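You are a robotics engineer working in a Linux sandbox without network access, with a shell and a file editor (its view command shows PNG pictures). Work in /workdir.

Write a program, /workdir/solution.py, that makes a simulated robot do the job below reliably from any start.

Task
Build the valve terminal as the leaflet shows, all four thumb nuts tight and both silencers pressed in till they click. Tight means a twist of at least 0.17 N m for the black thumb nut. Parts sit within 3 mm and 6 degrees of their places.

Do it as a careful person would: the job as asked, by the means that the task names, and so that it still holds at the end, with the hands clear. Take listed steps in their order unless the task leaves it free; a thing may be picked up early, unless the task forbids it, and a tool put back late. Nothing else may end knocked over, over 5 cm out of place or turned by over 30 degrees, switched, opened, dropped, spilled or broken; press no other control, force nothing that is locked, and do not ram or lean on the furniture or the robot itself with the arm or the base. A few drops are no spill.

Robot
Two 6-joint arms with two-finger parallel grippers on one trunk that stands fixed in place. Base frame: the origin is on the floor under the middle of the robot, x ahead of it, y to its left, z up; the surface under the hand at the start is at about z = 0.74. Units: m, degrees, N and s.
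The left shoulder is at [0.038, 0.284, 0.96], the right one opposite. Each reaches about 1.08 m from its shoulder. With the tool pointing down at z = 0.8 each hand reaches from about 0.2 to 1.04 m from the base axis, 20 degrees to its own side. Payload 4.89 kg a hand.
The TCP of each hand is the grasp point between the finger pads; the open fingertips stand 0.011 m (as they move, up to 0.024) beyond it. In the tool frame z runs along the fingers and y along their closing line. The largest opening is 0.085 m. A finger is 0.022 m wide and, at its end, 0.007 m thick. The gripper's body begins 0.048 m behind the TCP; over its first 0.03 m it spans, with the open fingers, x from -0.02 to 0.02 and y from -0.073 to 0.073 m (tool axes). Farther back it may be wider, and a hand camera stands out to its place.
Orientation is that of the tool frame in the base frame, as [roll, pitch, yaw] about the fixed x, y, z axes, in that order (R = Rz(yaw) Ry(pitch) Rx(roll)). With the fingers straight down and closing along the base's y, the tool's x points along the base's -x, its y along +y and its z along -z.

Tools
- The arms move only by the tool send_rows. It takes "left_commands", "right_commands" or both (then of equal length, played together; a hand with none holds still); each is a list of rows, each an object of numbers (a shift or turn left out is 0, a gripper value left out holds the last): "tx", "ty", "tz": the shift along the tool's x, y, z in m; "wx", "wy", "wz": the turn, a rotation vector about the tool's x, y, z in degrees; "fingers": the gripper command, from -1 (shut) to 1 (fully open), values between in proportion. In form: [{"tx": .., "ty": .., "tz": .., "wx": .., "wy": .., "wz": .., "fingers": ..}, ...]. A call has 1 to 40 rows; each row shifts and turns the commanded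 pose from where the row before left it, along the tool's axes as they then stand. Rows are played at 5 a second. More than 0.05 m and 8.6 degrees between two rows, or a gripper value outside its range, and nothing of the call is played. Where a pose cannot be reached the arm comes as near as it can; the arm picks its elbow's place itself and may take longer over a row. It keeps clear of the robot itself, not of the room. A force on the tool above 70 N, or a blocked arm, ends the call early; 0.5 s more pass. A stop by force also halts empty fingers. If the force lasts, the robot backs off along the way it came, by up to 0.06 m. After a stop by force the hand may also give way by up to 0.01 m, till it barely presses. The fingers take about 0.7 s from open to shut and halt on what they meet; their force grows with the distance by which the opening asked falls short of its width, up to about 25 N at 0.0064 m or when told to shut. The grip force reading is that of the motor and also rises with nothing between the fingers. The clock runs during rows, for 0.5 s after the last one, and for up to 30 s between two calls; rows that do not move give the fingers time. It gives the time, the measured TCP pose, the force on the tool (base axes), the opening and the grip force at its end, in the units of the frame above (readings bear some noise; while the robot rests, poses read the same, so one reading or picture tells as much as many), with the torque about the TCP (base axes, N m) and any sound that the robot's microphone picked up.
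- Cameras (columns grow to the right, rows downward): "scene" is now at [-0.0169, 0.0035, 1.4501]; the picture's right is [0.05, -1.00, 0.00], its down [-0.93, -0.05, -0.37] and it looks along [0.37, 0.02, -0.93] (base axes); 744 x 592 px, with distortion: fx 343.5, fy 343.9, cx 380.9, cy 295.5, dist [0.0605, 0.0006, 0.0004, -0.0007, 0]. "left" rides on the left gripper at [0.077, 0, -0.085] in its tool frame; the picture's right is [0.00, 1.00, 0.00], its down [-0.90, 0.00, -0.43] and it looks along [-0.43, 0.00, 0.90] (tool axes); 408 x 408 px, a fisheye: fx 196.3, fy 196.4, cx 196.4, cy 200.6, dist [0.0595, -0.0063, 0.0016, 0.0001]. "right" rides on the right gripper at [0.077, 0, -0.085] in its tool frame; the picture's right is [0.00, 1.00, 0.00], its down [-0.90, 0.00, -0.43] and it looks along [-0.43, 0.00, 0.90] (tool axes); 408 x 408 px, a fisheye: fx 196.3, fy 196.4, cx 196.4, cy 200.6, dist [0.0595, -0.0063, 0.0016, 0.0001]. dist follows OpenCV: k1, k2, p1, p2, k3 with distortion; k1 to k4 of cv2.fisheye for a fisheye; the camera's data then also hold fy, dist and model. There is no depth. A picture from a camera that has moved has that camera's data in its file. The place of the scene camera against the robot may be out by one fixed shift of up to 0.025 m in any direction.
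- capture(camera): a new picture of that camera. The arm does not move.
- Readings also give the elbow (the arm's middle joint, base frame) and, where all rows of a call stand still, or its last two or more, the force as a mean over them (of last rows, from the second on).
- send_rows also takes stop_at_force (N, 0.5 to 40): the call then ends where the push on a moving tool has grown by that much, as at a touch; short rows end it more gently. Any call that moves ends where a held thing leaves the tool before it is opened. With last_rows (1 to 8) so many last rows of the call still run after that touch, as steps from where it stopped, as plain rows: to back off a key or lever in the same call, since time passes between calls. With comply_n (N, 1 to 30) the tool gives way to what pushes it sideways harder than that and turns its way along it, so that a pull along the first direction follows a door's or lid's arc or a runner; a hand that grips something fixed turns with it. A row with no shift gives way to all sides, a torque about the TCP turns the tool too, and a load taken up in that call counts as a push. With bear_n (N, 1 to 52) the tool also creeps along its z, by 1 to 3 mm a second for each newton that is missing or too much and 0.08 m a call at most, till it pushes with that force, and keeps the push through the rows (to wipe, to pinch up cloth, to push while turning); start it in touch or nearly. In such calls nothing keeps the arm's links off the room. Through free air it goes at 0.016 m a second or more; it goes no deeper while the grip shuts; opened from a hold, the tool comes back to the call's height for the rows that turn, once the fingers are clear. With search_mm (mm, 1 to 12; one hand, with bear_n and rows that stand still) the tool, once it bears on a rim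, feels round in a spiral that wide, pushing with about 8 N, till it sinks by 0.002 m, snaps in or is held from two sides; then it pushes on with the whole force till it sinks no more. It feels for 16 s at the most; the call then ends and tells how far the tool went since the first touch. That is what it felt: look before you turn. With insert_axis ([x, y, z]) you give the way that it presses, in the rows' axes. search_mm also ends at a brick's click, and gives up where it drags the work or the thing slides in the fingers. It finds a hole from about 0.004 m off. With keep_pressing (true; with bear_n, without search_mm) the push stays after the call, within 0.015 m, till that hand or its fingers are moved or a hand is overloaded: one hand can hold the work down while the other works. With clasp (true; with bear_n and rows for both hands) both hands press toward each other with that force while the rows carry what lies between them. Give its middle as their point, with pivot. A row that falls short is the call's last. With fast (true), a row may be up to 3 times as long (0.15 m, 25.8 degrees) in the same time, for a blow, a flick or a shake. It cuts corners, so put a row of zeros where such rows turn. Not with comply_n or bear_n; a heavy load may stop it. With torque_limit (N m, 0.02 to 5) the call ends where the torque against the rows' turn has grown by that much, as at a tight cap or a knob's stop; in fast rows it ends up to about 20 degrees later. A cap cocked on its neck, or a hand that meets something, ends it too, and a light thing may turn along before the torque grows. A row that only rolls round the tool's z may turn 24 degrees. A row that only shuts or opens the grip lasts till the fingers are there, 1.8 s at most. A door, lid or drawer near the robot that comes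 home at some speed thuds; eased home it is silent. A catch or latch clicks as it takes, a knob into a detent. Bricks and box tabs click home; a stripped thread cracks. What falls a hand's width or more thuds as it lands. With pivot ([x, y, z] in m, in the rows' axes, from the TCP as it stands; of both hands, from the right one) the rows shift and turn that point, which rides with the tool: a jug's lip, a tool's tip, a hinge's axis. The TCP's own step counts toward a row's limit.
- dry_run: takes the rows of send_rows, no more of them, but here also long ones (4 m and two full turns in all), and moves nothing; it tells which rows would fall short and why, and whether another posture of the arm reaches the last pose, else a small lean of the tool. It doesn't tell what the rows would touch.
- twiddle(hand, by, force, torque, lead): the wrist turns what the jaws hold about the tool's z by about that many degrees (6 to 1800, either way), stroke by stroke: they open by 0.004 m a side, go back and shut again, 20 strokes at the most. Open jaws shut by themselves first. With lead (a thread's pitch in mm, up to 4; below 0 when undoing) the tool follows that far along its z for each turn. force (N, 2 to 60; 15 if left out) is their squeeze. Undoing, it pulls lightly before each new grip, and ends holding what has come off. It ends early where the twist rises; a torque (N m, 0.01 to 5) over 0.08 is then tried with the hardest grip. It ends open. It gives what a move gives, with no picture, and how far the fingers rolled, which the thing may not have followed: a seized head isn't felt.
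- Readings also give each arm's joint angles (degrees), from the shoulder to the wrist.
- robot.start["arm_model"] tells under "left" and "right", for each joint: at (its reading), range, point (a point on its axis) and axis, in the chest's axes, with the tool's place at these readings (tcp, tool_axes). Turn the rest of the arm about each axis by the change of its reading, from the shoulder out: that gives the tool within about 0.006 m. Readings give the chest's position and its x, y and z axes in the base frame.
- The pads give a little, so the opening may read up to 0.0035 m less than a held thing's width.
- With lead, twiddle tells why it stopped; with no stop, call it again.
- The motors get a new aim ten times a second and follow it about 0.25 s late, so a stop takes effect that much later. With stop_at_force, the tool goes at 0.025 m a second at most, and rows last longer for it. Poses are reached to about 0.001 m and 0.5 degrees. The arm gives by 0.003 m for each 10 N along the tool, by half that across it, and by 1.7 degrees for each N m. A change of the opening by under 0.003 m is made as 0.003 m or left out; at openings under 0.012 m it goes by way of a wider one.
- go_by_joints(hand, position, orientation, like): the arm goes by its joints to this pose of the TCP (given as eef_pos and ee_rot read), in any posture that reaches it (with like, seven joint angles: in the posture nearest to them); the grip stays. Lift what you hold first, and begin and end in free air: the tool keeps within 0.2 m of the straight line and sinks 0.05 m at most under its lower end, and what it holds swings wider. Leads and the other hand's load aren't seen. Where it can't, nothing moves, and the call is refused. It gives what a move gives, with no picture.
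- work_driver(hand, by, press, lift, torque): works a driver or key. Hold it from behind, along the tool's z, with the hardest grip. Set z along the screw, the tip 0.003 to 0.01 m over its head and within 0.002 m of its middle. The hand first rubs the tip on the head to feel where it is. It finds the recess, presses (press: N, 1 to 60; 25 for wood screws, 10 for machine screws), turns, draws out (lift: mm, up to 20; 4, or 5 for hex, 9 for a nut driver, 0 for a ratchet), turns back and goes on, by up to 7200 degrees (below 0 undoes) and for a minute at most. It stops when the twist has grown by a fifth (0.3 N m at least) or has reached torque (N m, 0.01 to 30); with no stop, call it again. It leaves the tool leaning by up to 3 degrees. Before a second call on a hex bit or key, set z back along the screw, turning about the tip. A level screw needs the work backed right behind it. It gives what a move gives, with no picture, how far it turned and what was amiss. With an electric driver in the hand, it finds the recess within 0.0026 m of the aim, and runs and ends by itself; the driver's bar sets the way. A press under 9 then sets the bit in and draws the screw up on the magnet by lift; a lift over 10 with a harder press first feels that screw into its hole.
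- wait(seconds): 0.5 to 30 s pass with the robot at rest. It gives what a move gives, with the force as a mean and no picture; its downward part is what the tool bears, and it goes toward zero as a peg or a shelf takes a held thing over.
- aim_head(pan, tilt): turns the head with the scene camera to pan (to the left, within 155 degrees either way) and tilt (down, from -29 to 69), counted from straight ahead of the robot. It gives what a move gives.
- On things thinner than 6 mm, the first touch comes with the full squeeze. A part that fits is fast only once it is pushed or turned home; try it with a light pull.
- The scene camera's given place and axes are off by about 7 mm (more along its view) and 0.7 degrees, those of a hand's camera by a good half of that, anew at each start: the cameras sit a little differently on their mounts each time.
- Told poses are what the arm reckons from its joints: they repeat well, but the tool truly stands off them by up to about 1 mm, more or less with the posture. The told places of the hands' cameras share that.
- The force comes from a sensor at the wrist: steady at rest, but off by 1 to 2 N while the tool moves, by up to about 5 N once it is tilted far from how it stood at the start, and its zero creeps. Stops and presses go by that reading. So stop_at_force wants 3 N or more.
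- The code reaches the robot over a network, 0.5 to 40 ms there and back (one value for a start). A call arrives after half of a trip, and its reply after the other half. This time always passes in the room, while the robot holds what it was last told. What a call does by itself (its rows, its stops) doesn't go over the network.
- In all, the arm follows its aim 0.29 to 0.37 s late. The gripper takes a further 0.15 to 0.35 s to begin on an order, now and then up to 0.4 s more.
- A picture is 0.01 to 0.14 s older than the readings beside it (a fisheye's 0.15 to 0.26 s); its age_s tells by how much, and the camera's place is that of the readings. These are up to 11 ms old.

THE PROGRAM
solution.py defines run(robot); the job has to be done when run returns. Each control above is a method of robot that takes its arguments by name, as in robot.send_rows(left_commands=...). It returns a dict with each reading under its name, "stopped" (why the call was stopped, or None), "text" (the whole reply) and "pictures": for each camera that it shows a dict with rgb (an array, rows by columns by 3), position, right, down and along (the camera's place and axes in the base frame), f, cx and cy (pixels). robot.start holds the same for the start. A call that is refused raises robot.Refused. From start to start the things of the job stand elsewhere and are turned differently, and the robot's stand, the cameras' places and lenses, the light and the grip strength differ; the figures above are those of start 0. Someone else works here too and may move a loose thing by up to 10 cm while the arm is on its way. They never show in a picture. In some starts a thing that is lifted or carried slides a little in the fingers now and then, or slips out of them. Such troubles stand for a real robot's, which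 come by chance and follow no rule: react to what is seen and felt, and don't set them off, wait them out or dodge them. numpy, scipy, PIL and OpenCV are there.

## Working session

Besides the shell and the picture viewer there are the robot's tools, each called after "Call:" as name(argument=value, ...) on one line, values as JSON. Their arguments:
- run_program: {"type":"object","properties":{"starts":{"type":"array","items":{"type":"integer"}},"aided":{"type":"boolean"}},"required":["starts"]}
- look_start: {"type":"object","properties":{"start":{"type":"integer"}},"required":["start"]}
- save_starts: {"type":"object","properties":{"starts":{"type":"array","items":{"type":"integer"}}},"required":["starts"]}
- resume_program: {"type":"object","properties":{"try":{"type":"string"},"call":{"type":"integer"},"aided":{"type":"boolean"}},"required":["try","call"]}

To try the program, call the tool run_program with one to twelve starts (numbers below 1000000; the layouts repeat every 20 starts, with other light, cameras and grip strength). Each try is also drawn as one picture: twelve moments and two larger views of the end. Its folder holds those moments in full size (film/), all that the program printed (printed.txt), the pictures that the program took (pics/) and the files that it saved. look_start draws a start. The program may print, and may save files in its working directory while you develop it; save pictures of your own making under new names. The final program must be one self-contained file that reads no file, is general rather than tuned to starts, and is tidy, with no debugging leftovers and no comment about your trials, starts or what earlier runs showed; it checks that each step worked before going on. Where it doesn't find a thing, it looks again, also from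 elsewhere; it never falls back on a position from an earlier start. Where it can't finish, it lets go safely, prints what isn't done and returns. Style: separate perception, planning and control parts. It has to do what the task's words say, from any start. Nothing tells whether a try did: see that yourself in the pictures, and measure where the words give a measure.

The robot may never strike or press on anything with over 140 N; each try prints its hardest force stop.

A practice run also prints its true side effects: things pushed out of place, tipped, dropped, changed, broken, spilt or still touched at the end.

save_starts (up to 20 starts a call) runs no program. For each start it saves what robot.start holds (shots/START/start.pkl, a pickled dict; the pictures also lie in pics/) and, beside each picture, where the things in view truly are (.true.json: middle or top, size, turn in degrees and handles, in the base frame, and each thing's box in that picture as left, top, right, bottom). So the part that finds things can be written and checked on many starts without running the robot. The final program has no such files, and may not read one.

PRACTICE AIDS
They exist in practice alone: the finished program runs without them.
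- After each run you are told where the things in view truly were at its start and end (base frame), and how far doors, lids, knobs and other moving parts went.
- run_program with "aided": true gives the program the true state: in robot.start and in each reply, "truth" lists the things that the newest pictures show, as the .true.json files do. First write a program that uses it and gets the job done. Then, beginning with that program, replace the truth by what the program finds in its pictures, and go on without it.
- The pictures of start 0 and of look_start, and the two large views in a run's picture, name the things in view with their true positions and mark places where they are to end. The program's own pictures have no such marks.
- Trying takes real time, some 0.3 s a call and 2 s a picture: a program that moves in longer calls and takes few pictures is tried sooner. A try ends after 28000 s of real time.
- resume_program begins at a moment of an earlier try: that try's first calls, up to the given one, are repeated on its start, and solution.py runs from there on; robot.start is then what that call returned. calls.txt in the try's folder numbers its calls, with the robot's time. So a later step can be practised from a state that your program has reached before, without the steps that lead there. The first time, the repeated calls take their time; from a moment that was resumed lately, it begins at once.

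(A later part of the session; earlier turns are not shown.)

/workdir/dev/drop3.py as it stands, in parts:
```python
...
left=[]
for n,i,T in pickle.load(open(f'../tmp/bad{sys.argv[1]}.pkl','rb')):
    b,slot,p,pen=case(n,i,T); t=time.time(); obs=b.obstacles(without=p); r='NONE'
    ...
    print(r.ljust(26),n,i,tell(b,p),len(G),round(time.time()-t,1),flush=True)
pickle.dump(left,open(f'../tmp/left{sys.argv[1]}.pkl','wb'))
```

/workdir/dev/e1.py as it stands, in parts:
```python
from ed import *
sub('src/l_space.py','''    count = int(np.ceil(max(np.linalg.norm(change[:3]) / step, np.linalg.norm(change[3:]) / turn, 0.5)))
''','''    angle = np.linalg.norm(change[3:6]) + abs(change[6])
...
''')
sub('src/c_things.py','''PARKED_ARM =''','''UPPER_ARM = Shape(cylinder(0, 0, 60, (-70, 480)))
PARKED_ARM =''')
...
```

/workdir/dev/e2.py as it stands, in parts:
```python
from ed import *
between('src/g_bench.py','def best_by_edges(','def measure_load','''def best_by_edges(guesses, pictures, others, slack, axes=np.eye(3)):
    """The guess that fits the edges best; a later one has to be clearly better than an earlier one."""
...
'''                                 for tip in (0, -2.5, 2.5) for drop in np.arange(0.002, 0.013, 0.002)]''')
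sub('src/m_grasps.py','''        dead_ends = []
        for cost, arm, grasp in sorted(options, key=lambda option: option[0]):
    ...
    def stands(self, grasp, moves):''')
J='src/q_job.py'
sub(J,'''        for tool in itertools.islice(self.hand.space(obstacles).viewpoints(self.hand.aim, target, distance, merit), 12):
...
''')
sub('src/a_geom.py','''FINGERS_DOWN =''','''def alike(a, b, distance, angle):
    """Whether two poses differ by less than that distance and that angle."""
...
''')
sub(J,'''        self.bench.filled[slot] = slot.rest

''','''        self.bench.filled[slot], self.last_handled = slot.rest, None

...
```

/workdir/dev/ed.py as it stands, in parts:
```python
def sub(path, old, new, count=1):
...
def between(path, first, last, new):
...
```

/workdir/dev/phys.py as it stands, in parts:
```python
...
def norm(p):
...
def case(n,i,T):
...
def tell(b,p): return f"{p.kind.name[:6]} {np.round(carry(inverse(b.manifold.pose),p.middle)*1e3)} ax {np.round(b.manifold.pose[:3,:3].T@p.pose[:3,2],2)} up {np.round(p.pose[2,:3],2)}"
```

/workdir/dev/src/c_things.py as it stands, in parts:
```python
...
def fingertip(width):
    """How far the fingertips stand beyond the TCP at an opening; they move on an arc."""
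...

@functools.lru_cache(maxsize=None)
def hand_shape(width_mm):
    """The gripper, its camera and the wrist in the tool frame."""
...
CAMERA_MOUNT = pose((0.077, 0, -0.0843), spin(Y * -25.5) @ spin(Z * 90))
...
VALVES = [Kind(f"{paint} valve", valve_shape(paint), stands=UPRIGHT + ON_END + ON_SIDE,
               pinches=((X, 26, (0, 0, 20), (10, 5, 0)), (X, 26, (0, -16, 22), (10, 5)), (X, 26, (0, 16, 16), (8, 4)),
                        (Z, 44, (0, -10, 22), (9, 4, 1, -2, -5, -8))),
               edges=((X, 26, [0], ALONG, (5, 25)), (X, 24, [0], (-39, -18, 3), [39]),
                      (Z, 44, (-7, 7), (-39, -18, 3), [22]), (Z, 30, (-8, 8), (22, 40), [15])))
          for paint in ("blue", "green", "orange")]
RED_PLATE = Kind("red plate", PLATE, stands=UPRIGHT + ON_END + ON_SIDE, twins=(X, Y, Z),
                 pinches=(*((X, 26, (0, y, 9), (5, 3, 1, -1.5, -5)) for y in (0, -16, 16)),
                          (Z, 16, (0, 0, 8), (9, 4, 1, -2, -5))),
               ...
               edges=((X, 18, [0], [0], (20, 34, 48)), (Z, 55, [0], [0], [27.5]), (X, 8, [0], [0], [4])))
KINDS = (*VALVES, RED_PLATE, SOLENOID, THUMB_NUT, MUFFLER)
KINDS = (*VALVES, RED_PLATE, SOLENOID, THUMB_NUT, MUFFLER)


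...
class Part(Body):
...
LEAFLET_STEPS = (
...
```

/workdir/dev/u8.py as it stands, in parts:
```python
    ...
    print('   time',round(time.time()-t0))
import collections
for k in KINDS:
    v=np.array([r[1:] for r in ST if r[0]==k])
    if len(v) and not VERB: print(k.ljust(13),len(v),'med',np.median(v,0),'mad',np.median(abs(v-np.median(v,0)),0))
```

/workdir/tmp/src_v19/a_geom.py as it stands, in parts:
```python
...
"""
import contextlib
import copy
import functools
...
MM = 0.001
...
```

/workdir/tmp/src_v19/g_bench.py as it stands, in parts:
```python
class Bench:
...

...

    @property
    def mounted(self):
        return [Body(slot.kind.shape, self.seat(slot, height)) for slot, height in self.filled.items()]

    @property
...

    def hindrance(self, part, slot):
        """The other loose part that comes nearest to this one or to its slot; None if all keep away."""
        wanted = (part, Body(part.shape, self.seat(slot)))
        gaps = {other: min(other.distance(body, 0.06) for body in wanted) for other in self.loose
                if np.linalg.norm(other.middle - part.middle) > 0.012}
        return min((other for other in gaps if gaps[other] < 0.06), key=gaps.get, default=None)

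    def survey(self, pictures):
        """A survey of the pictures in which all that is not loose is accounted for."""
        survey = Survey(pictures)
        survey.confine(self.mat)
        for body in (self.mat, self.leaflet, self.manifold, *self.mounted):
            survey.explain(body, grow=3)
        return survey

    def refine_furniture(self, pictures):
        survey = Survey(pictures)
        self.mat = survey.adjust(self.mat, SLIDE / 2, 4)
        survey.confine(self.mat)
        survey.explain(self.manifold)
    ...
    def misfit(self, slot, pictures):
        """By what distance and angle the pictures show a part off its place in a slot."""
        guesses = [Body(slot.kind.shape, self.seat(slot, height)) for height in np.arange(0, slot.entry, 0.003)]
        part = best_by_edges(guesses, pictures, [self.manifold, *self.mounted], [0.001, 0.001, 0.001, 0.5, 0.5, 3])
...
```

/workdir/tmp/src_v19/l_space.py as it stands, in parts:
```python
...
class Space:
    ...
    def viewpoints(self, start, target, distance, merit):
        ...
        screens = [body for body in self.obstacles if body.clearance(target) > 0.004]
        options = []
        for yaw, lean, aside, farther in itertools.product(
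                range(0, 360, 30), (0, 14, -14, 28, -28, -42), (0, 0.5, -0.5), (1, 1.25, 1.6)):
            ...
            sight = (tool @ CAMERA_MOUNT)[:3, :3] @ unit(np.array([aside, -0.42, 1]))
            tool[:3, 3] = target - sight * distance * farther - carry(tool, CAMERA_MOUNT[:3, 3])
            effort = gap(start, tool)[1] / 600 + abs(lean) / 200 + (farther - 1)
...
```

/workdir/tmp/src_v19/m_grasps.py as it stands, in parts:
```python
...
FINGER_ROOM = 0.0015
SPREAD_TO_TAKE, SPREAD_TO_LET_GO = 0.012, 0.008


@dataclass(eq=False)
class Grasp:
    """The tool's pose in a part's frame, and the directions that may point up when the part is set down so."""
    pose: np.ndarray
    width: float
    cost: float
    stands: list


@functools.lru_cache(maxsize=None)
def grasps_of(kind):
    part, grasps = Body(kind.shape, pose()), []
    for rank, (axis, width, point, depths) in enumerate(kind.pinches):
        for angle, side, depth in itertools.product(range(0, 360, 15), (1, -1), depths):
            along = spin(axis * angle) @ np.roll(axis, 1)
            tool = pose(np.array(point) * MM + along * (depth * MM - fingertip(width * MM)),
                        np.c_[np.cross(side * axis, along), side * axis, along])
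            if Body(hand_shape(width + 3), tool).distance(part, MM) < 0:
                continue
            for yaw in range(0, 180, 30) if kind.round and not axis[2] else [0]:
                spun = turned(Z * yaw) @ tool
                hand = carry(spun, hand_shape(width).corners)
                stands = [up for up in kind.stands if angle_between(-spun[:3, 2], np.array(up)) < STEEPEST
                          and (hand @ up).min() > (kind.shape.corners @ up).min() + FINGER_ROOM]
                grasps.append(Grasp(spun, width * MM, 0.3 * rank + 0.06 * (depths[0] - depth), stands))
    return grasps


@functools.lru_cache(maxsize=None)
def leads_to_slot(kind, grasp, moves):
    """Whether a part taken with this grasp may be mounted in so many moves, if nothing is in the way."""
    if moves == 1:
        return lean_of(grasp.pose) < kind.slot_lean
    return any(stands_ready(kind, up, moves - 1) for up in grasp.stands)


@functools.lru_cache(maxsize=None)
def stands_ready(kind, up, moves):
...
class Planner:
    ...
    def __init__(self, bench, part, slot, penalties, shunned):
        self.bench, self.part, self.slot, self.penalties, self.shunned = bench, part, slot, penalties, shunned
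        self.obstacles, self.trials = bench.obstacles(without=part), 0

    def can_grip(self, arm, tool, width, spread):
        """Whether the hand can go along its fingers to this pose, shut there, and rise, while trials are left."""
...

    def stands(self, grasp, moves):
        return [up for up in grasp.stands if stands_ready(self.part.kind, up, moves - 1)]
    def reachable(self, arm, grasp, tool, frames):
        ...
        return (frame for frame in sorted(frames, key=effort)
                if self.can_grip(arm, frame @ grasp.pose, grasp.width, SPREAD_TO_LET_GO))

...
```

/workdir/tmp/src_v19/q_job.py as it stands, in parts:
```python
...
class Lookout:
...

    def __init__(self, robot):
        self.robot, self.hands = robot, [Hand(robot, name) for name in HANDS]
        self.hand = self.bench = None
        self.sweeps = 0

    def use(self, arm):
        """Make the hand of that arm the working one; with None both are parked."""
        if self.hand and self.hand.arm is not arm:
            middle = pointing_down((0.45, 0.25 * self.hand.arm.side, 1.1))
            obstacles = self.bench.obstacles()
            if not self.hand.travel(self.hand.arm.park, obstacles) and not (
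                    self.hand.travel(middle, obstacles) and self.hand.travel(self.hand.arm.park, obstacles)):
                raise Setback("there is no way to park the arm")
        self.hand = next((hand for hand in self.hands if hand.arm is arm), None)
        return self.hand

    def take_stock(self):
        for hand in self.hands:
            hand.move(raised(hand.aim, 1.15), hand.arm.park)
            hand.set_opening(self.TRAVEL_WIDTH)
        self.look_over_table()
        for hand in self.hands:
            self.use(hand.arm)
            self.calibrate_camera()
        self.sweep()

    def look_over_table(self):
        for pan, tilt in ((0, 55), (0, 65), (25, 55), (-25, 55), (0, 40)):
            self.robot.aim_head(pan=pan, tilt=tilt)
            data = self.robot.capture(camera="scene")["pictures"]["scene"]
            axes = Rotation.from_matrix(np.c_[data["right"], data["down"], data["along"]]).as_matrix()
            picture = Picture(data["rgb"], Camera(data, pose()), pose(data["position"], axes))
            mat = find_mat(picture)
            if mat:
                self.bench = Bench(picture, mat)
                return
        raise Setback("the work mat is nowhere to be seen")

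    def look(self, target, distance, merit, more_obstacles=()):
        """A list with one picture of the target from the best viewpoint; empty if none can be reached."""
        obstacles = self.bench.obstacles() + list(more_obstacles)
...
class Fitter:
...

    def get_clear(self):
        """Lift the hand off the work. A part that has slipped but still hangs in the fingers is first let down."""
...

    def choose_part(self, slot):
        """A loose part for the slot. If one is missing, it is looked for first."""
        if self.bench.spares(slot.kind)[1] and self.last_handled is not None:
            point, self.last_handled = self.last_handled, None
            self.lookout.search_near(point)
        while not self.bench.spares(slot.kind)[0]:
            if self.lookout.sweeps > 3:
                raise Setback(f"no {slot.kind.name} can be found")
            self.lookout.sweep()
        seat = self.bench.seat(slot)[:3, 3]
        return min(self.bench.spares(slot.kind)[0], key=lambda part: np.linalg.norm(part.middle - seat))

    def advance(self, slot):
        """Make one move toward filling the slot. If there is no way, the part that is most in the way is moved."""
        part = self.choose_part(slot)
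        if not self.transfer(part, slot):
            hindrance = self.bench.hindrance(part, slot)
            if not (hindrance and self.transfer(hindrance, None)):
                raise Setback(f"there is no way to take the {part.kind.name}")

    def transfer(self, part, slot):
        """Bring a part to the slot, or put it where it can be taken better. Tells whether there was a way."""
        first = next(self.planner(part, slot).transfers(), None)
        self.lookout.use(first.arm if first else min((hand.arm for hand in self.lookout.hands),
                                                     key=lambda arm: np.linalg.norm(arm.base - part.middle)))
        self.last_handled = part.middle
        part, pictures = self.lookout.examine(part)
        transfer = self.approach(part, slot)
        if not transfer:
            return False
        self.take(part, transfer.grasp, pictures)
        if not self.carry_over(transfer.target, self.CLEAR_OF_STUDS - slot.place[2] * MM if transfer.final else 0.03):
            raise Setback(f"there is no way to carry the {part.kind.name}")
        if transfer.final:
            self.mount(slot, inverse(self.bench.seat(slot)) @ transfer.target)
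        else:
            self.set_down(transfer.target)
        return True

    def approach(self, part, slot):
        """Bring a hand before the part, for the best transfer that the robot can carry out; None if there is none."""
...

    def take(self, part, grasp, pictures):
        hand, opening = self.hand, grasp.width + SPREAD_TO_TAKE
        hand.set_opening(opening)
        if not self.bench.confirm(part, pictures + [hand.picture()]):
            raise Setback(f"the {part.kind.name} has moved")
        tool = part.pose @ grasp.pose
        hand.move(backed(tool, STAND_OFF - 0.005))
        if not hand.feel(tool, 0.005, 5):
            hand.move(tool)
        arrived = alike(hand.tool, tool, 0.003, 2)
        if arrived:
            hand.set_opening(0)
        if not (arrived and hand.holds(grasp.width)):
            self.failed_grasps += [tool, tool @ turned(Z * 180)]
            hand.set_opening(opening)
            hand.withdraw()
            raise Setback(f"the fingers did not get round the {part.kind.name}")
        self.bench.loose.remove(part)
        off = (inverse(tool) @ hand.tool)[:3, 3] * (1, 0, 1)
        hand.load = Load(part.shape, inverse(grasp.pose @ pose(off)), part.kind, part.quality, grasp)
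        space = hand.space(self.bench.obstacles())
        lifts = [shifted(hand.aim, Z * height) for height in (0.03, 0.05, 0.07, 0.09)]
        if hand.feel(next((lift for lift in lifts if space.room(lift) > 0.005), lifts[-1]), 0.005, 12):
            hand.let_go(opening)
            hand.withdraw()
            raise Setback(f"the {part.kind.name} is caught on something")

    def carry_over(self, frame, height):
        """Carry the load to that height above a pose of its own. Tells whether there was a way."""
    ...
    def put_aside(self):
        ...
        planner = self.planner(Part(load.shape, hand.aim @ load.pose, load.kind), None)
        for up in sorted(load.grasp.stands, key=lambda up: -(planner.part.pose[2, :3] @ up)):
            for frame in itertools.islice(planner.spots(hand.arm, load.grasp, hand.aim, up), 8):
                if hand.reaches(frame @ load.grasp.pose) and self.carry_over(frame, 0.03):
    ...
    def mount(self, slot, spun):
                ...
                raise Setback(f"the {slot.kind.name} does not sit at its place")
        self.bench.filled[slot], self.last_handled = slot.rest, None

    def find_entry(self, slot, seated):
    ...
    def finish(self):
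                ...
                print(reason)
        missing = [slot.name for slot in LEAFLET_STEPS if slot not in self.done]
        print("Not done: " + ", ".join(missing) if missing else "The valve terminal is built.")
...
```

```bash
cd /workdir/dev; cat > e3.py <<'EOF'
from ed import *
sub('src/c_things.py','''KINDS = (*VALVES, RED_PLATE, SOLENOID, THUMB_NUT, MUFFLER)
KINDS = (*VALVES, RED_PLATE, SOLENOID, THUMB_NUT, MUFFLER)
''','''KINDS = (*VALVES, RED_PLATE, SOLENOID, THUMB_NUT, MUFFLER)
''')
P='src/m_grasps.py'
between(P,'SPREAD_TO_TAKE, SPREAD_TO_LET_GO = ','@functools.lru_cache(maxsize=None)\ndef leads_to_slot','''SPREAD_TO_TAKE, SPREAD_TO_LET_GO = 0.012, 0.008


@dataclass(eq=False)
class Grasp:
    """The tool's pose in a part's frame, and the directions that may point up when the part is set down so."""
    pose: np.ndarray
    width: float
    opening: float
    cost: float
    stands: list


def tools_round(kind, axis, width, point, depth, aside=0, yaw_step=30):
    """Tool poses from all sides with the fingertips so far past a spot of the part, and beside it (in mm)."""
    part, offset = Body(kind.shape, pose()), pose((aside * MM, 0, depth * MM - fingertip(width * MM)))
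    for angle, side in itertools.product(range(0, 360, 15), (1, -1)):
        along = spin(axis * angle) @ np.roll(axis, 1)
        tool = pose(np.array(point) * MM, np.c_[np.cross(side * axis, along), side * axis, along]) @ offset
        if Body(hand_shape(width + 3), tool).distance(part, MM) >= 0:
            yield from (turned(Z * yaw) @ tool for yaw in (range(0, 180, yaw_step) if kind.round and not axis[2] else [0]))


@functools.lru_cache(maxsize=None)
def grasps_of(kind):
    grasps = []
    for rank, (axis, width, point, depths) in enumerate(kind.pinches):
        for depth in depths:
            for tool in tools_round(kind, axis, width, point, depth):
                hand = carry(tool, hand_shape(width).corners)
                stands = [up for up in kind.stands if angle_between(-tool[:3, 2], np.array(up)) < STEEPEST
                          and (hand @ up).min() > (kind.shape.corners @ up).min() + FINGER_ROOM]
                grasps.append(Grasp(tool, width * MM, width * MM + SPREAD_TO_TAKE,
                                    0.3 * rank + 0.06 * (depths[0] - depth), stands))
    return grasps


@functools.lru_cache(maxsize=None)
def makeshift_grasps(kind):
    """Grasps with the fingertips, barely opened, for a part that has fallen into a tight place."""
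    spots = [(axis, width, point) for axis, width, point, _ in kind.pinches]
    spots += [(axis, width, point) for axis, width, *ranges in kind.edges for point in itertools.product(*ranges)]
    return [Grasp(tool, width * MM, (width + 7) * MM,
                  abs(aside) / 10 + np.linalg.norm(np.array(point) * MM - kind.shape.middle) / 0.025, [])
            for axis, width, point in spots for aside in (0, -7, 7)
            for tool in tools_round(kind, axis, width, point, 2, aside, 15)]


''')
between(P,'    def can_grip(','    def stands(self','''    def can_grip(self, arm, tool, width, opening):
        """Whether the hand can go along its fingers to this pose, shut there, and rise, while trials are left."""
        self.trials += 1
        opened, shut = Space(arm, self.obstacles, opening), Space(arm, self.obstacles, width)
        return (self.trials < self.TRIALS
                and all(shut.room(shifted(tool, Z * height)) > FINGER_ROOM for height in (0, 0.02, 0.05, 0.09))
                and all(opened.room(backed(tool, distance)) > FINGER_ROOM for distance in (0, 0.02, 0.04, STAND_OFF)))

    def transfers(self):
        """First moves that lead to the slot, the best first. A tilted part is first put on level ground."""
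        for moves in range(1 if self.slot and is_level(self.part, 4) else 2, 5):
            self.trials = 0
            yield from self.search(self.part.pose, moves)
        if not self.slot:
            self.trials = 0
            yield from self.rescues()

    def search(self, frame, moves):
        kind, costs = self.part.kind, {}
        for grasp in grasps_of(kind):
            if lean_of(frame @ grasp.pose) < STEEPEST and leads_to_slot(kind, grasp, moves):
                leans = [lean_of(grasp.pose)] if moves == 1 else [
                    angle_between(-grasp.pose[:3, 2], np.array(up)) for up in self.stands(grasp, moves)]
                costs[grasp] = grasp.cost + (min(leans) / 45) ** 3
        for arm, grasp in self.grips(frame, costs):
            tool = frame @ grasp.pose
            if moves == 1:
                targets = self.seats(arm, grasp, tool)
            else:
                targets = (spot for up in self.stands(grasp, moves)
                           for spot in itertools.islice(self.spots(arm, grasp, tool, up), 4)
                           if not self.slot or any(self.search(spot, moves - 1)))
            for target in itertools.islice(targets, 2):
                yield Transfer(arm, grasp, target, moves == 1)

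    def rescues(self):
        """Moves that bring the part onto the mat, tilted as it lies, with any grasp that there is room for."""
        frame = self.part.pose
        rooms = {grasp: self.finger_room(frame, grasp, self.obstacles[::-1])
                 for grasp in makeshift_grasps(self.part.kind) if lean_of(frame @ grasp.pose) < STEEPEST + 8}
        costs = {grasp: grasp.cost - 0.2 * room / MM for grasp, room in rooms.items() if room > FINGER_ROOM}
        for arm, grasp in self.grips(frame, costs):
            for target in itertools.islice(self.spots(arm, grasp, frame @ grasp.pose, frame[2, :3]), 2):
                yield Transfer(arm, grasp, target, False)

    def grips(self, frame, costs):
        """Up to six grasps for each arm with which it can take the part at that pose, the best first."""
        options = sorted(((cost + arm.strain(frame @ grasp.pose) + penalty(frame @ grasp.pose), arm, grasp)
                          for grasp, cost in costs.items() for arm, penalty in self.penalties.items()),
                         key=lambda option: option[0])
        others, given = [other for other in self.bench.loose if other is not self.part], []
        options[:40] = sorted(options[:40],
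                              key=lambda option: option[0] - 0.1 * self.finger_room(frame, option[2], others) / MM)
        for cost, arm, grasp in options:
            if cost < np.inf and given.count(arm) < 6 and self.can_grip(arm, frame @ grasp.pose, grasp.width, grasp.opening):
                given.append(arm)
                yield arm, grasp

    @staticmethod
    def finger_room(frame, grasp, bodies):
        """The gap between the open hand and the nearest of the bodies, at most 5 mm."""
        hand, room = Body(hand_shape(round(grasp.opening / MM)), frame @ grasp.pose), 0.005
        for body in bodies:
            room = room if room < 0 else hand.distance(body, room)
        return room

''')
sub(P,"if self.can_grip(arm, frame @ grasp.pose, grasp.width, SPREAD_TO_LET_GO))","if self.can_grip(arm, frame @ grasp.pose, grasp.width, grasp.width + SPREAD_TO_LET_GO))")
EOF
python e3.py; cat ed.py; head -12 phys.py; cat lab.py | head -60
```

```text
def sub(path, old, new, count=1):
    s=open('/workdir/dev/'+path).read()
    assert s.count(old)>=1, ('missing', path, old[:60])
    assert count==0 or s.count(old)==count, ('ambiguous', path, s.count(old), old[:60])
    open('/workdir/dev/'+path,'w').write(s.replace(old,new))
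def between(path, first, last, new):
    s=open('/workdir/dev/'+path).read()
    a=s.index(first); b=s.index(last,a) if last else len(s)
    open('/workdir/dev/'+path,'w').write(s[:a]+new+s[b:])
"""a crude rigid-body simulator for one part among fixed bodies (development only)"""
exec(open('lab.py').read())
K={k.name:k for k in KINDS}
def thin(points,d):
    _,i=np.unique(np.round(points/d).astype(int),axis=0,return_index=True); return points[i]
class Rigid:
    def __init__(s,shape):
        rng=np.random.default_rng(0); P=rng.uniform(shape.low,shape.high,(20000,3))
        P=P[np.any([np.all(P@h.normals.T<h.offsets,axis=1) for h in shape.hull],axis=0)]
        s.com=np.round(P.mean(0)*2000)/2000; Q=P-s.com; C=Q.T@Q/len(Q); s.I=np.trace(C)*np.eye(3)-C; s.Ii=np.linalg.inv(s.I)
        s.pts=np.vstack([shape.corners]+[thin(h.points,0.003) for h in shape.hull if len(h.corners)==8])-s.com
        s.solids=[(h.normals,h.offsets-h.normals@s.com) for h in shape.hull]; s.r=np.linalg.norm(s.pts,axis=1).max()
import os,glob,pickle,time,sys
for m in sorted(glob.glob('/workdir/dev/src/*.py')):
    exec(compile(open(m).read(),m,'exec'))
from viz import grid
np.set_printoptions(precision=3,suppress=True,linewidth=200)
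STARTS=(0,3,4,6,9,10,11,12,14,15,18,19)
def tool_of(r,h): return pose(r[h+'_eef_pos'],Rotation.from_euler('xyz',r[h+'_ee_rot'],degrees=True).as_matrix())
def ortho(R):
    u,_,v=np.linalg.svd(R); return u@v
class Data:
    def __init__(s,n):
        s.n=n; s.D=pickle.load(open(glob.glob(f'/workdir/runs/01[23]_start{n}/data.pkl')[0],'rb')); s.S=s.D['shots']; s.cams={}
        for x in s.S: 
            if x['cam'] not in s.cams: s.cams[x['cam']]=Camera(x,np.eye(4) if x['cam']=='scene' else CAMERA_MOUNT)
        T=s.D['truth']; get=lambda n:([t for t in T if t['name']==n]+[None])[0]
        fr=lambda t,z: t and pose((*t['centre'][:2],z),spin(Z*t['yaw']))
        s.M=fr(get('valve manifold'),0.79); s.B=fr(get('valve terminal board'),0.752); s.L=fr(get('valve terminal leaflet'),0.74); s.parts=s.D['parts']
        f=f'/workdir/tmp/cal{n}.pkl'
        if os.path.exists(f):
            c=pickle.load(open(f,'rb')); s.Mfit=c['M']; s.B=c.get('B',s.B); s.L=c.get('L',s.L)
            for h in HANDS: s.cams[h].mount=c[h]
            for h,t in c.get('teal',{}).items(): s.cams[h].teal=t
    def pic(s,x):
        h=x['cam']
        if h=='scene': return Picture(x['rgb'],s.cams[h],pose(x['position'],ortho(np.stack([x['right'],x['down'],x['along']],1))))
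        return Picture(x['rgb'],s.cams[h],tool_of(x['read'],h),hand_shape(round(x['read'][h+'_width']*1000)))
    def pics(s,tag,h=None): return [s.pic(x) for x in s.S if x['tag']==tag and h in(None,x['cam'])]
def show(p,bodies,centre=None,half=160,k=2,others=(),gam=0.7,mask=True):
    c=np.round(p.project(bodies[0].middle if centre is None else centre)).astype(int)-half
    im=p.rgb.clip(0,255).copy()
    if mask: im[~p.clear]=im[~p.clear]*0.7+np.array([50,0,50])
    im=cv2.warpAffine(im,np.array([[k,0,-c[0]*k],[0,k,-c[1]*k]],float),(int(2*half*k),)*2,flags=cv2.INTER_CUBIC).clip(0,255)
    im=(255*(im/255)**gam).astype('u1')
    for b in bodies:
        for q in np.round((p.project(visible_edges(b,p,others)[0])-c)*k).astype(int): cv2.circle(im,tuple(map(int,q)),0,(255,255,0),-1)
    return im[::-1,::-1]
def shape_of(name):
    return valve_shape(name.split()[0]) if 'valve' in name else PLATE if 'plate' in name else COIL if 'coil' in name else NUT if 'nut' in name else SILENCER
def true_body(t):
    sh=shape_of(t['name']); R=spin(Z*t['yaw']); return Body(sh,pose(np.array(t['centre'])-R@sh.middle,R))
```

```bash
cd /workdir/dev; cat > e4.py <<'EOF'
from ed import *
P='src/m_grasps.py'
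sub(P,'''        self.obstacles, self.trials = bench.obstacles(without=part), 0
''','''        self.obstacles, self.trials = bench.obstacles(without=part), 0
        self.others = [other for other in bench.loose if other is not part]
''')
sub(P,'''        others, given = [other for other in self.bench.loose if other is not self.part], []
        options[:40] = sorted(options[:40],
                              key=lambda option: option[0] - 0.1 * self.finger_room(frame, option[2], others) / MM)
        for cost, arm, grasp in options:
            if cost < np.inf and given.count(arm) < 6 and self.can_grip(arm, frame @ grasp.pose, grasp.width, grasp.opening):
''','''        options[:40] = sorted(options[:40],
                              key=lambda option: option[0] - 0.1 * self.finger_room(frame, option[2], self.others) / MM)
        given = []
        for cost, arm, grasp in options:
            if (cost < np.inf and given.count(arm) < 6
                    and self.can_grip(arm, frame @ grasp.pose, grasp.width, grasp.opening)):
''')
sub(P,'''            yield from (turned(Z * yaw) @ tool for yaw in (range(0, 180, yaw_step) if kind.round and not axis[2] else [0]))
''','''            for yaw in range(0, 180, yaw_step) if kind.round and not axis[2] else [0]:
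                yield turned(Z * yaw) @ tool
''')
sub(P,'''        for moves in range(1 if self.slot and is_level(self.part, 4) else 2, 5):
''','''        if self.slot and any(self.bench.seated(self.slot).distance(other, MM) < 0 for other in self.others):
            return
        for moves in range(1 if self.slot and is_level(self.part, 4) else 2, 5):
''')
P='src/g_bench.py'
sub(P,'''    @property
    def mounted(self):
        return [Body(slot.kind.shape, self.seat(slot, height)) for slot, height in self.filled.items()]
''','''    def seated(self, slot, height=0.0):
        return Part(slot.kind.shape, self.seat(slot, height), slot.kind, 1.0)

    @property
    def mounted(self):
        return [self.seated(slot, height) for slot, height in self.filled.items()]
''')
between(P,'    def hindrance(','    def survey(','''    def hindrance(self, part, slot):
        """The other loose part that comes nearest to this one or to its slot; None if all keep away."""
        gaps = {other: min(other.distance(body, 0.06) for body in (part, self.seated(slot)))
                for other in self.loose if other is not part}
        return min((other for other in gaps if gaps[other] < 0.06), key=gaps.get, default=None)

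    def neighbour(self, part):
        """The slot next to a loose part from which the topmost part can simply be lifted; None if there is none."""
        x = carry(inverse(self.manifold.pose), part.middle)[0] / MM
        topmost = {slot.place[0]: slot for slot in LEAFLET_STEPS if slot in self.filled}
        near = [slot for slot in topmost.values() if not slot.rest and self.seated(slot).distance(part, 0.05) < 0.05]
        return min(near, key=lambda slot: abs(slot.place[0] - x) + slot.place[2] / 5, default=None)

    def unmount(self, slot):
        """Count the part in a slot as a loose one again, and give it."""
        self.loose.append(self.seated(slot, self.filled.pop(slot)))
        return self.loose[-1]

''')
sub(P,"guesses = [Body(slot.kind.shape, self.seat(slot, height)) for height","guesses = [self.seated(slot, height) for height")
P='src/l_space.py'
sub(P,'''        options = []
        for yaw, lean, aside, farther in itertools.product(''','''        close = [body for body in screens if body.clearance(target) < 0.04]
        around, options = target + 0.011 * np.array([X, Y, -X, -Y]), []
        for yaw, lean, aside, farther in itertools.product(''')
between(P,'            tool[:3, 3] = target - sight',None,'''            eye = target - sight * distance * farther
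            tool[:3, 3] = eye - carry(tool, CAMERA_MOUNT[:3, 3])
            hidden = sum(body.hides(eye, around).mean() for body in close)
            effort = gap(start, tool)[1] / 600 + abs(lean) / 200 + (farther - 1)
            options.append((effort + 2 * hidden - merit(tool, -sight), tool, eye))
        for _, tool, eye in sorted(options, key=lambda option: option[0]):
            free = self.room(tool, 0.03) > self.TRAVEL_ROOM + 0.003
            if free and not any(body.hides(eye, target) for body in screens):
                yield tool
''')
P='src/q_job.py'
between(P,'    def __init__(self, robot):\n        self.robot, self.lookout','    def get_clear','''    def __init__(self, robot):
        self.robot, self.lookout = robot, Lookout(robot)
        self.failed_grasps, self.spots_used, self.last_handled = [], [], None

    @property
    def bench(self):
        return self.lookout.bench

    @property
    def hand(self):
        return self.lookout.hand

    @property
    def open_slots(self):
        return [slot for slot in LEAFLET_STEPS if not self.bench or self.bench.filled.get(slot) != 0]

    def build(self):
        self.lookout.take_stock()
        attempts = collections.Counter()
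        while self.open_slots:
            slot = self.open_slots[0]
            attempts[slot] += 1
            if attempts[slot] > self.ATTEMPTS:
                raise Setback(f"the {slot.name} could not be fitted")
            try:
                self.work_on(slot)
            except (Setback, self.robot.Refused) as reason:
                print(f"{slot.name}: {reason}")
                self.get_clear()

    def work_on(self, slot):
        self.put_aside()
        if slot not in self.bench.filled:
            self.advance(slot)
        elif slot.kind is THUMB_NUT:
            self.tighten(slot)
        else:
            self.press_home(slot)

''')
between(P,'    def choose_part(','    def approach(','''    def choose_part(self, slot):
        """A loose part for the slot. If one has gone missing, it is looked for first."""
        lookout, spares = self.lookout, lambda: self.bench.spares(slot.kind)
        point, self.last_handled = self.last_handled, None
        if point is not None:
            searches = [functools.partial(lookout.search_near, spot) for spot in (point, *self.bench.nooks(point))]
            for search in [*searches, lookout.sweep]:
                if spares()[1]:
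                    search()
        while not spares()[0]:
            if lookout.sweeps > 3:
                raise Setback(f"no {slot.kind.name} can be found")
            lookout.sweep()
        seat = self.bench.seat(slot)[:3, 3]
        return min(spares()[0], key=lambda part: np.linalg.norm(part.middle - seat))

    def advance(self, slot):
        """Make one move toward filling the slot. If there is no way, make one by moving parts to free spots."""
        part, pictures = self.inspect(self.choose_part(slot), slot)
        if self.transfer(part, pictures, slot):
            return
        hindrance = self.bench.hindrance(part, slot)
        if hindrance and self.transfer(*self.inspect(hindrance)):
            return
        while not self.transfer(part, pictures):
            neighbour = self.bench.neighbour(part)
            if not (neighbour and self.transfer(self.bench.unmount(neighbour), [])):
                raise Setback(f"there is no way to take the {part.kind.name}")
            part, pictures = self.inspect(part)

    def inspect(self, part, slot=None):
        """Examine a part with the hand that is likely to take it."""
        first = next(self.planner(part, slot).transfers(), None)
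        self.lookout.use(first.arm if first else min((hand.arm for hand in self.lookout.hands),
                                                     key=lambda arm: np.linalg.norm(arm.base - part.middle)))
        self.last_handled = part.middle
        return self.lookout.examine(part)

    def transfer(self, part, pictures, slot=None):
        """Bring a part to the slot, or put it where it can be taken better. Tells whether there was a way."""
        transfer = self.approach(part, slot)
        if not transfer:
            return False
        self.take(part, transfer.grasp, pictures)
        if not self.carry_over(transfer.target, self.CLEAR_OF_STUDS - slot.place[2] * MM if transfer.final else 0.03):
            raise Setback(f"there is no way to carry the {part.kind.name}")
        if transfer.final:
            self.mount(slot, inverse(self.bench.seat(slot)) @ transfer.target)
        else:
            self.set_down(transfer.target)
        return True

''')
between(P,'    def take(self','    def carry_over','''    def take(self, part, grasp, pictures):
        hand = self.hand
        hand.set_opening(grasp.opening)
        if not self.bench.confirm(part, pictures + [hand.picture()]):
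            raise Setback(f"the {part.kind.name} has moved")
        tool = part.pose @ grasp.pose
        hand.move(backed(tool, STAND_OFF - 0.005))
        if not hand.feel(tool, 0.005, 5):
            hand.move(tool)
        arrived = alike(hand.tool, tool, 0.003, 2)
        if arrived:
            hand.set_opening(0)
        if arrived and hand.holds(grasp.width):
            self.bench.loose.remove(part)
            off = (inverse(tool) @ hand.tool)[:3, 3] * (1, 0, 1)
            hand.load = Load(part.shape, inverse(grasp.pose @ pose(off)), part.kind, part.quality, grasp)
            space = hand.space(self.bench.obstacles())
            lifts = [shifted(hand.aim, Z * height) for height in (0.03, 0.05, 0.07, 0.09)]
            if not hand.feel(next((lift for lift in lifts if space.room(lift) > 0.005), lifts[-1]), 0.005, 12):
                return
        self.failed_grasps += [tool, tool @ turned(Z * 180)]
        trouble = "is caught on something" if hand.load else "did not come between the fingers"
        hand.let_go(grasp.opening)
        hand.withdraw()
        raise Setback(f"the {part.kind.name} {trouble}")

''')
sub(P,'''        for up in sorted(load.grasp.stands, key=lambda up: -(planner.part.pose[2, :3] @ up)):
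''','''        now_up = planner.part.pose[2, :3]
        for up in [*sorted(load.grasp.stands, key=lambda up: -(now_up @ up)), now_up]:
''')
sub(P,'''        self.bench.filled[slot], self.last_handled = slot.rest, None
''','''        self.bench.filled[slot] = slot.rest
        self.last_handled, self.spots_used, self.lookout.sweeps = None, [], 1
''')
sub(P,"missing = [slot.name for slot in LEAFLET_STEPS if slot not in self.done]","missing = [slot.name for slot in self.open_slots]")
sub('src/a_geom.py','import contextlib\n','import collections\nimport contextlib\n')
sub('src/g_bench.py','''    def hindrance(''','''    def nooks(self, point):
        """Places between the mounted valves where a part that fell near a point may lie hidden, the nearest first."""
        places = [carry(self.manifold.pose, ((slot.place[0] + 26) * MM, 0, 0))
                  for slot in self.filled if slot.kind in VALVES]
        return sorted((place for place in places if np.linalg.norm((place - point)[:2]) < 0.2),
                      key=lambda place: np.linalg.norm(place - point))

    def hindrance(''')
EOF
python e4.py; cat > drop4.py <<'EOF'
exec(open('phys.py').read())
left=[]
for n,i,T in pickle.load(open(f'../tmp/bad{sys.argv[1]}.pkl','rb')):
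    b,slot,p,pen=case(n,i,T); t=time.time(); steps=[]
    while True:
        tr=next(Planner(b,p,None,pen,[]).transfers(),None)
        if tr: steps.append(f'ok w{tr.grasp.width*1e3:.0f}/{tr.grasp.opening*1e3:.0f} lean {lean_of(p.pose@tr.grasp.pose):.0f}'); break
        nb=b.neighbour(p)
        if not nb: steps.append('NONE'); left.append((n,i,T)); break
        q=b.unmount(nb); tr=next(Planner(b,q,None,pen,[]).transfers(),None)
        if not tr: steps.append('STUCK '+nb.name); left.append((n,i,T)); break
        steps.append(nb.name.replace(' on the','').replace(' valve','')+f'({tr.grasp.width*1e3:.0f}/{tr.grasp.opening*1e3:.0f},{lean_of(q.pose@tr.grasp.pose):.0f})'); q.pose=tr.target
    print(n,i,tell(b,p),'|',', '.join(steps),round(time.time()-t,1),flush=True)
pickle.dump(left,open(f'../tmp/left{sys.argv[1]}.pkl','wb'))
EOF
export OMP_NUM_THREADS=1; (timeout 550 python drop4.py 1 > ../tmp/d41.txt 2>&1 &  timeout 550 python drop4.py 2 > ../tmp/d42.txt 2>&1; wait); cat ../tmp/d41.txt ../tmp/d42.txt | cut -c1-190
```

```text
0 9 thumb  [-28. -16.  10.] ax [0.67 0.   0.74] up [-0.    0.67  0.74] | coil green(28/40,0), green(24/31,15), coil orange(28/40,0), ok w25/37 lean 3 38.4
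0 1 green  [-74.  -1.  27.] ax [-0.33 -0.03  0.94] up [0.33 0.03 0.94] | STUCK blue valve 5.4
0 3 red pl [-24. -33.  13.] ax [1.  0.1 0. ] up [-1.    0.    0.01] | ok w16/23 lean 0 1.9
0 9 thumb  [-24. -20.  10.] ax [-0.67 -0.04  0.74] up [0.   0.68 0.74] | coil orange(28/40,0), orange(24/31,0), ok w25/32 lean 11 40.5
0 11 silenc [218. 137. -42.] ax [ 0.23 -0.97  0.  ] up [0. 1. 0.] | ok w18/25 lean 15 3.4
3 1 green  [-69.  24.  22.] ax [-0.  0.  1.] up [0. 0. 1.] | ok w26/33 lean 0 3.1
3 3 red pl [ 37. -19.  19.] ax [-0.   -0.37  0.93] up [-0.07  0.37  0.93] | ok w26/33 lean 9 6.2
3 7 thumb  [104.  -2.   7.] ax [ 0.  0. -1.] up [-0.  0. -1.] | ok w25/32 lean 0 7.1
3 9 thumb  [-26.   3.   7.] ax [ 0.  0. -1.] up [-0.  0. -1.] | coil orange(28/40,0), orange(26/38,0), coil green(28/40,0), green(26/38,15), ok w25/32 lean 15 34.5
3 10 thumb  [-28.  14.  12.] ax [-0.99  0.13  0.  ] up [ 0.  1. -0.] | coil orange(28/40,0), orange(26/38,0), NONE 20.6
3 12 silenc [160. -19. -29.] ax [ 0.32  0.95 -0.  ] up [0. 1. 0.] | ok w18/25 lean 15 5.6
3 4 coil [-82.  22.  46.] ax [0.35 0.71 0.61] up [ 0.   -0.79  0.61] | ok w28/35 lean 8 3.8
3 7 thumb  [28. 21. 10.] ax [-0.67  0.09  0.74] up [-0.    0.68  0.74] | red plate(26/38,0), ok w25/37 lean 33 19.2
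3 9 thumb  [-29. -32.  12.] ax [ 0.86 -0.51  0.  ] up [-0.  1.  0.] | coil green(28/40,0), green(26/38,15), coil orange(28/40,0), orange(26/38,0), ok w25/37 lean 45 20.8
4 7 thumb  [27. 23.  7.] ax [ 0. -0. -1.] up [ 0.  0. -1.] | red plate(26/38,0), ok w25/32 lean 15 7.8
4 10 thumb  [-80. -15.  10.] ax [0.63 0.23 0.74] up [-0.    0.67  0.74] | NONE 14.4
4 11 silenc [88. 13.  9.] ax [-0.63  0.78  0.  ] up [-0.  1. -0.] | NONE 2.6
4 8 thumb  [-26. -27.  12.] ax [-0.9   0.43  0.  ] up [ 0.  1. -0.] | coil green(28/40,0), green(26/38,15), coil orange(28/40,0), orange(26/38,15), ok w25/37 lean 15 19.8
4 9 thumb  [-24.  14.  10.] ax [-0.67 -0.01  0.74] up [0.   0.67 0.74] | coil orange(28/40,0), orange(26/38,0), ok w25/32 lean 21 42.2
4 10 thumb  [115.  -1.   7.] ax [ 0. -0. -1.] up [ 0.  0. -1.] | ok w25/32 lean 0 6.8
4 11 silenc [88.  1.  9.] ax [-0.37 -0.93  0.  ] up [-0.  1.  0.] | ok w18/25 lean 15 4.9
4 12 silenc [ 163. -212.  -33.] ax [-0.89 -0.32 -0.33] up [ 0.    0.94 -0.33] | ok w18/25 lean 4 3.1
6 9 thumb  [-80.  29.  10.] ax [ 0.66 -0.14  0.74] up [-0.    0.67  0.74] | coil green(28/40,0), green(26/38,15), ok w25/32 lean 28 35.7
6 12 silenc [ 84. -25.   9.] ax [-0.44  0.9   0.  ] up [ 0.  1. -0.] | ok w8/15 lean 15 3.4
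9 2 orange [ 14. -12.  28.] ax [ 0.29 -0.95  0.09] up [-0.94  0.32  0.1 ] | ok w30/37 lean 13 1.9
9 8 thumb  [-76.  28.  10.] ax [-0.66  0.15  0.74] up [-0.    0.68  0.73] | coil green(28/40,1), green(26/38,15), ok w25/32 lean 17 39.2
9 9 thumb  [-26.  28.  12.] ax [0.88 0.47 0.  ] up [-0.    1.    0.01] | coil orange(28/40,1), orange(26/38,15), coil green(28/40,1), green(26/38,15), ok w25/37 lean 30 25.2
9 11 silenc [78. -7.  9.] ax [-0.16 -0.99  0.  ] up [ 0.  1. -0.] | NONE 4.1
9 8 thumb  [-80.  38.  10.] ax [ 0.65 -0.17  0.74] up [-0.    0.66  0.75] | coil blue(28/40,1), blue(26/38,15), ok w25/32 lean 11 46.7
9 9 thumb  [ 27. -16.  10.] ax [-0.65  0.19  0.74] up [-0.    0.68  0.73] | coil orange(28/40,1), orange(26/33,1), ok w25/32 lean 11 48.7
9 10 thumb  [ 26. -37.   7.] ax [ 0.  0. -1.] up [-0.    0.01 -1.  ] | coil orange(28/40,1), orange(26/38,15), ok w25/32 lean 1 12.9
9 12 silenc [127.  -1.   9.] ax [-0.91  0.41  0.  ] up [ 0.    1.   -0.01] | ok w8/15 lean 1 3.7
11 2 orange [-17.  27.  22.] ax [-0.  0.  1.] up [ 0. -0.  1.] | ok w26/33 lean 0 4.3
11 3 red pl [40. 19. 19.] ax [ 0.83  0.5  -0.23] up [-0.97  0.09 -0.22] | ok w16/23 lean 14 3.4
11 7 thumb  [231. -22. -31.] ax [-0. -0. -1.] up [ 0.  0. -1.] | ok w25/32 lean 0 5.3
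11 9 thumb  [-29.  25.  12.] ax [-0.98 -0.19  0.  ] up [-0.  1. -0.] | coil green(28/40,0), green(26/38,0), ok w25/37 lean 15 11.9
11 2 orange [-13.   5.  28.] ax [-0.03  0.13  0.99] up [ 0.   -0.13  0.99] | ok w24/31 lean 7 3.4
11 10 thumb  [-29. -12.  12.] ax [-0.98  0.21  0.  ] up [ 0.  1. -0.] | coil orange(28/40,0), orange(24/31,15), ok w25/32 lean 21 20.8
11 12 silenc [89. 13.  9.] ax [-0.69  0.73  0.  ] up [ 0.  1. -0.] | NONE 3.9
12 3 red pl [ 36. -10.   8.] ax [ 0. -0.  1.] up [0. 0. 1.] | orange(26/38,0), ok w26/38 lean 0 6.7
12 9 thumb  [-40. -90. -30.] ax [-0. -0. -1.] up [-0.  0. -1.] | ok w25/32 lean 0 5.5
12 7 thumb  [ 23. -39.  12.] ax [ 0.92 -0.4   0.  ] up [0. 1. 0.] | coil orange(28/40,0), orange(26/38,15), ok w25/37 lean 0 15.7
12 9 thumb  [-76. -18.  10.] ax [-0.67 -0.05  0.74] up [-0.    0.67  0.74] | coil green(28/40,0), green(24/31,15), ok w25/32 lean 11 41.0
12 10 thumb  [26. -7.  7.] ax [-0. -0.  1.] up [-0.  0.  1.] | coil orange(28/40,0), ok w25/32 lean 0 33.9
12 11 silenc [117.   2.   9.] ax [ 0.71 -0.71 -0.  ] up [-0.  1. -0.] | ok w55/62 lean 15 5.6
14 3 red pl [26. -3. 13.] ax [-1.    0.08 -0.  ] up [ 1.  0. -0.] | orange(24/31,0), ok w16/28 lean 45 6.1
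14 7 thumb  [ 94. -10.   7.] ax [ 0.  0. -1.] up [ 0.  0. -1.] | ok w14/21 lean 0 7.8
14 10 thumb  [27. 24. 12.] ax [0.92 0.39 0.  ] up [0. 1. 0.] | coil orange(28/40,0), orange(26/38,0), ok w25/32 lean 21 16.6
15 3 red pl [ 87. -15.  15.] ax [ 0.69  0.01 -0.72] up [-0.7   0.   -0.72] | ok w16/23 lean 48 3.7
15 7 thumb  [-27.  -1.  12.] ax [ 0.68 -0.73  0.  ] up [0. 1. 0.] | coil green(28/40,0), green(24/31,0), coil orange(28/40,0), orange(24/31,0), ok w25/37 lean 45 28.1
15 9 thumb  [-77.   1.  13.] ax [-0.58  0.1  -0.81] up [ 0.    0.58 -0.81] | coil green(28/40,0), green(26/38,30), ok w25/32 lean 25 18.5
15 11 silenc [86. 11.  9.] ax [-0.49 -0.87  0.  ] up [ 0.  1. -0.] | NONE 4.8
15 7 thumb  [-25. -18.  12.] ax [ 0.98 -0.21  0.  ] up [-0.  1.  0.] | coil orange(28/40,0), orange(24/31,0), ok w25/37 lean 45 12.5
15 8 thumb  [-200.  -10.  -29.] ax [-0. -0. -1.] up [-0.  0. -1.] | ok w25/32 lean 0 3.2
15 9 thumb  [-28. -27.  10.] ax [ 0.67 -0.09  0.74] up [-0.    0.67  0.74] | coil green(28/40,0), green(26/38,15), ok w25/32 lean 11 38.6
15 10 thumb  [-24.  19.  10.] ax [-0.67 -0.03  0.74] up [0.   0.68 0.74] | coil orange(28/40,0), orange(26/38,0), ok w25/37 lean 33 28.0
18 2 orange [ 13. -12.  20.] ax [ 0.29 -0.89  0.35] up [-0.93  0.    0.36] | ok w30/37 lean 25 2.5
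18 7 thumb  [ 16. 119. -30.] ax [-0.  0. -1.] up [ 0.  0. -1.] | ok w25/32 lean 0 2.5
18 0 blue v [-71.  22.  13.] ax [ 0.88 -0.48 -0.  ] up [-1.  0.  0.] | ok w44/51 lean 15 3.3
18 2 orange [87. 10. 13.] ax [ 0.97 -0.25 -0.  ] up [-1.  0.  0.] | ok w30/37 lean 15 2.4
18 5 coil [-16. 103. -22.] ax [-0.  0. -1.] up [ 0. -0. -1.] | ok w28/35 lean 0 2.9
18 6 coil [  4.  94. -22.] ax [-0.  0. -1.] up [ 0. -0. -1.] | ok w28/35 lean 0 1.2
18 9 thumb  [-101.   59.  -23.] ax [ 0. -0. -1.] up [ 0.  0. -1.] | ok w25/32 lean 30 5.1
18 12 silenc [96. 10.  9.] ax [-0.55  0.84  0.  ] up [ 0.  1. -0.] | NONE 3.0
19 7 thumb  [ 29. -12.  10.] ax [-0.67  0.07  0.74] up [-0.    0.67  0.74] | red plate(26/33,0), ok w25/37 lean 33 15.6
19 9 thumb  [-76. -15.  12.] ax [-0.88  0.48  0.  ] up [-0.  1.  0.] | coil green(28/40,0), green(24/31,15), NONE 17.8
19 10 thumb  [27.  5. 12.] ax [0.95 0.31 0.  ] up [0. 1. 0.] | coil orange(28/40,0), orange(26/38,30), NONE 9.7
19 11 silenc [75. -5.  9.] ax [-0.05 -1.    0.  ] up [-0.  1. -0.] | ok w55/62 lean 0 2.3
19 2 orange [-23.  -8.  48.] ax [-0.42 -0.86  0.27] up [0.59 0.76 0.27] | ok w30/37 lean 17 2.8
19 7 thumb  [-27.  28.  12.] ax [0.92 0.38 0.  ] up [-0.  1.  0.] | coil green(28/40,0), green(26/38,0), ok w25/32 lean 15 13.0
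19 9 thumb  [-76.  13.  10.] ax [-0.67 -0.09  0.74] up [0.   0.68 0.74] | coil green(28/40,0), green(26/38,0), ok w25/32 lean 18 33.1
19 10 thumb  [-25. -36.  28.] ax [-0.38  0.    0.93] up [0.   0.38 0.93] | coil orange(28/40,0), orange(26/38,15), ok w25/37 lean 8 27.8
19 11 silenc [ 76. -24.   9.] ax [ 0.09 -1.   -0.01] up [ 0.    1.   -0.01] | ok w55/62 lean 15 3.4
```

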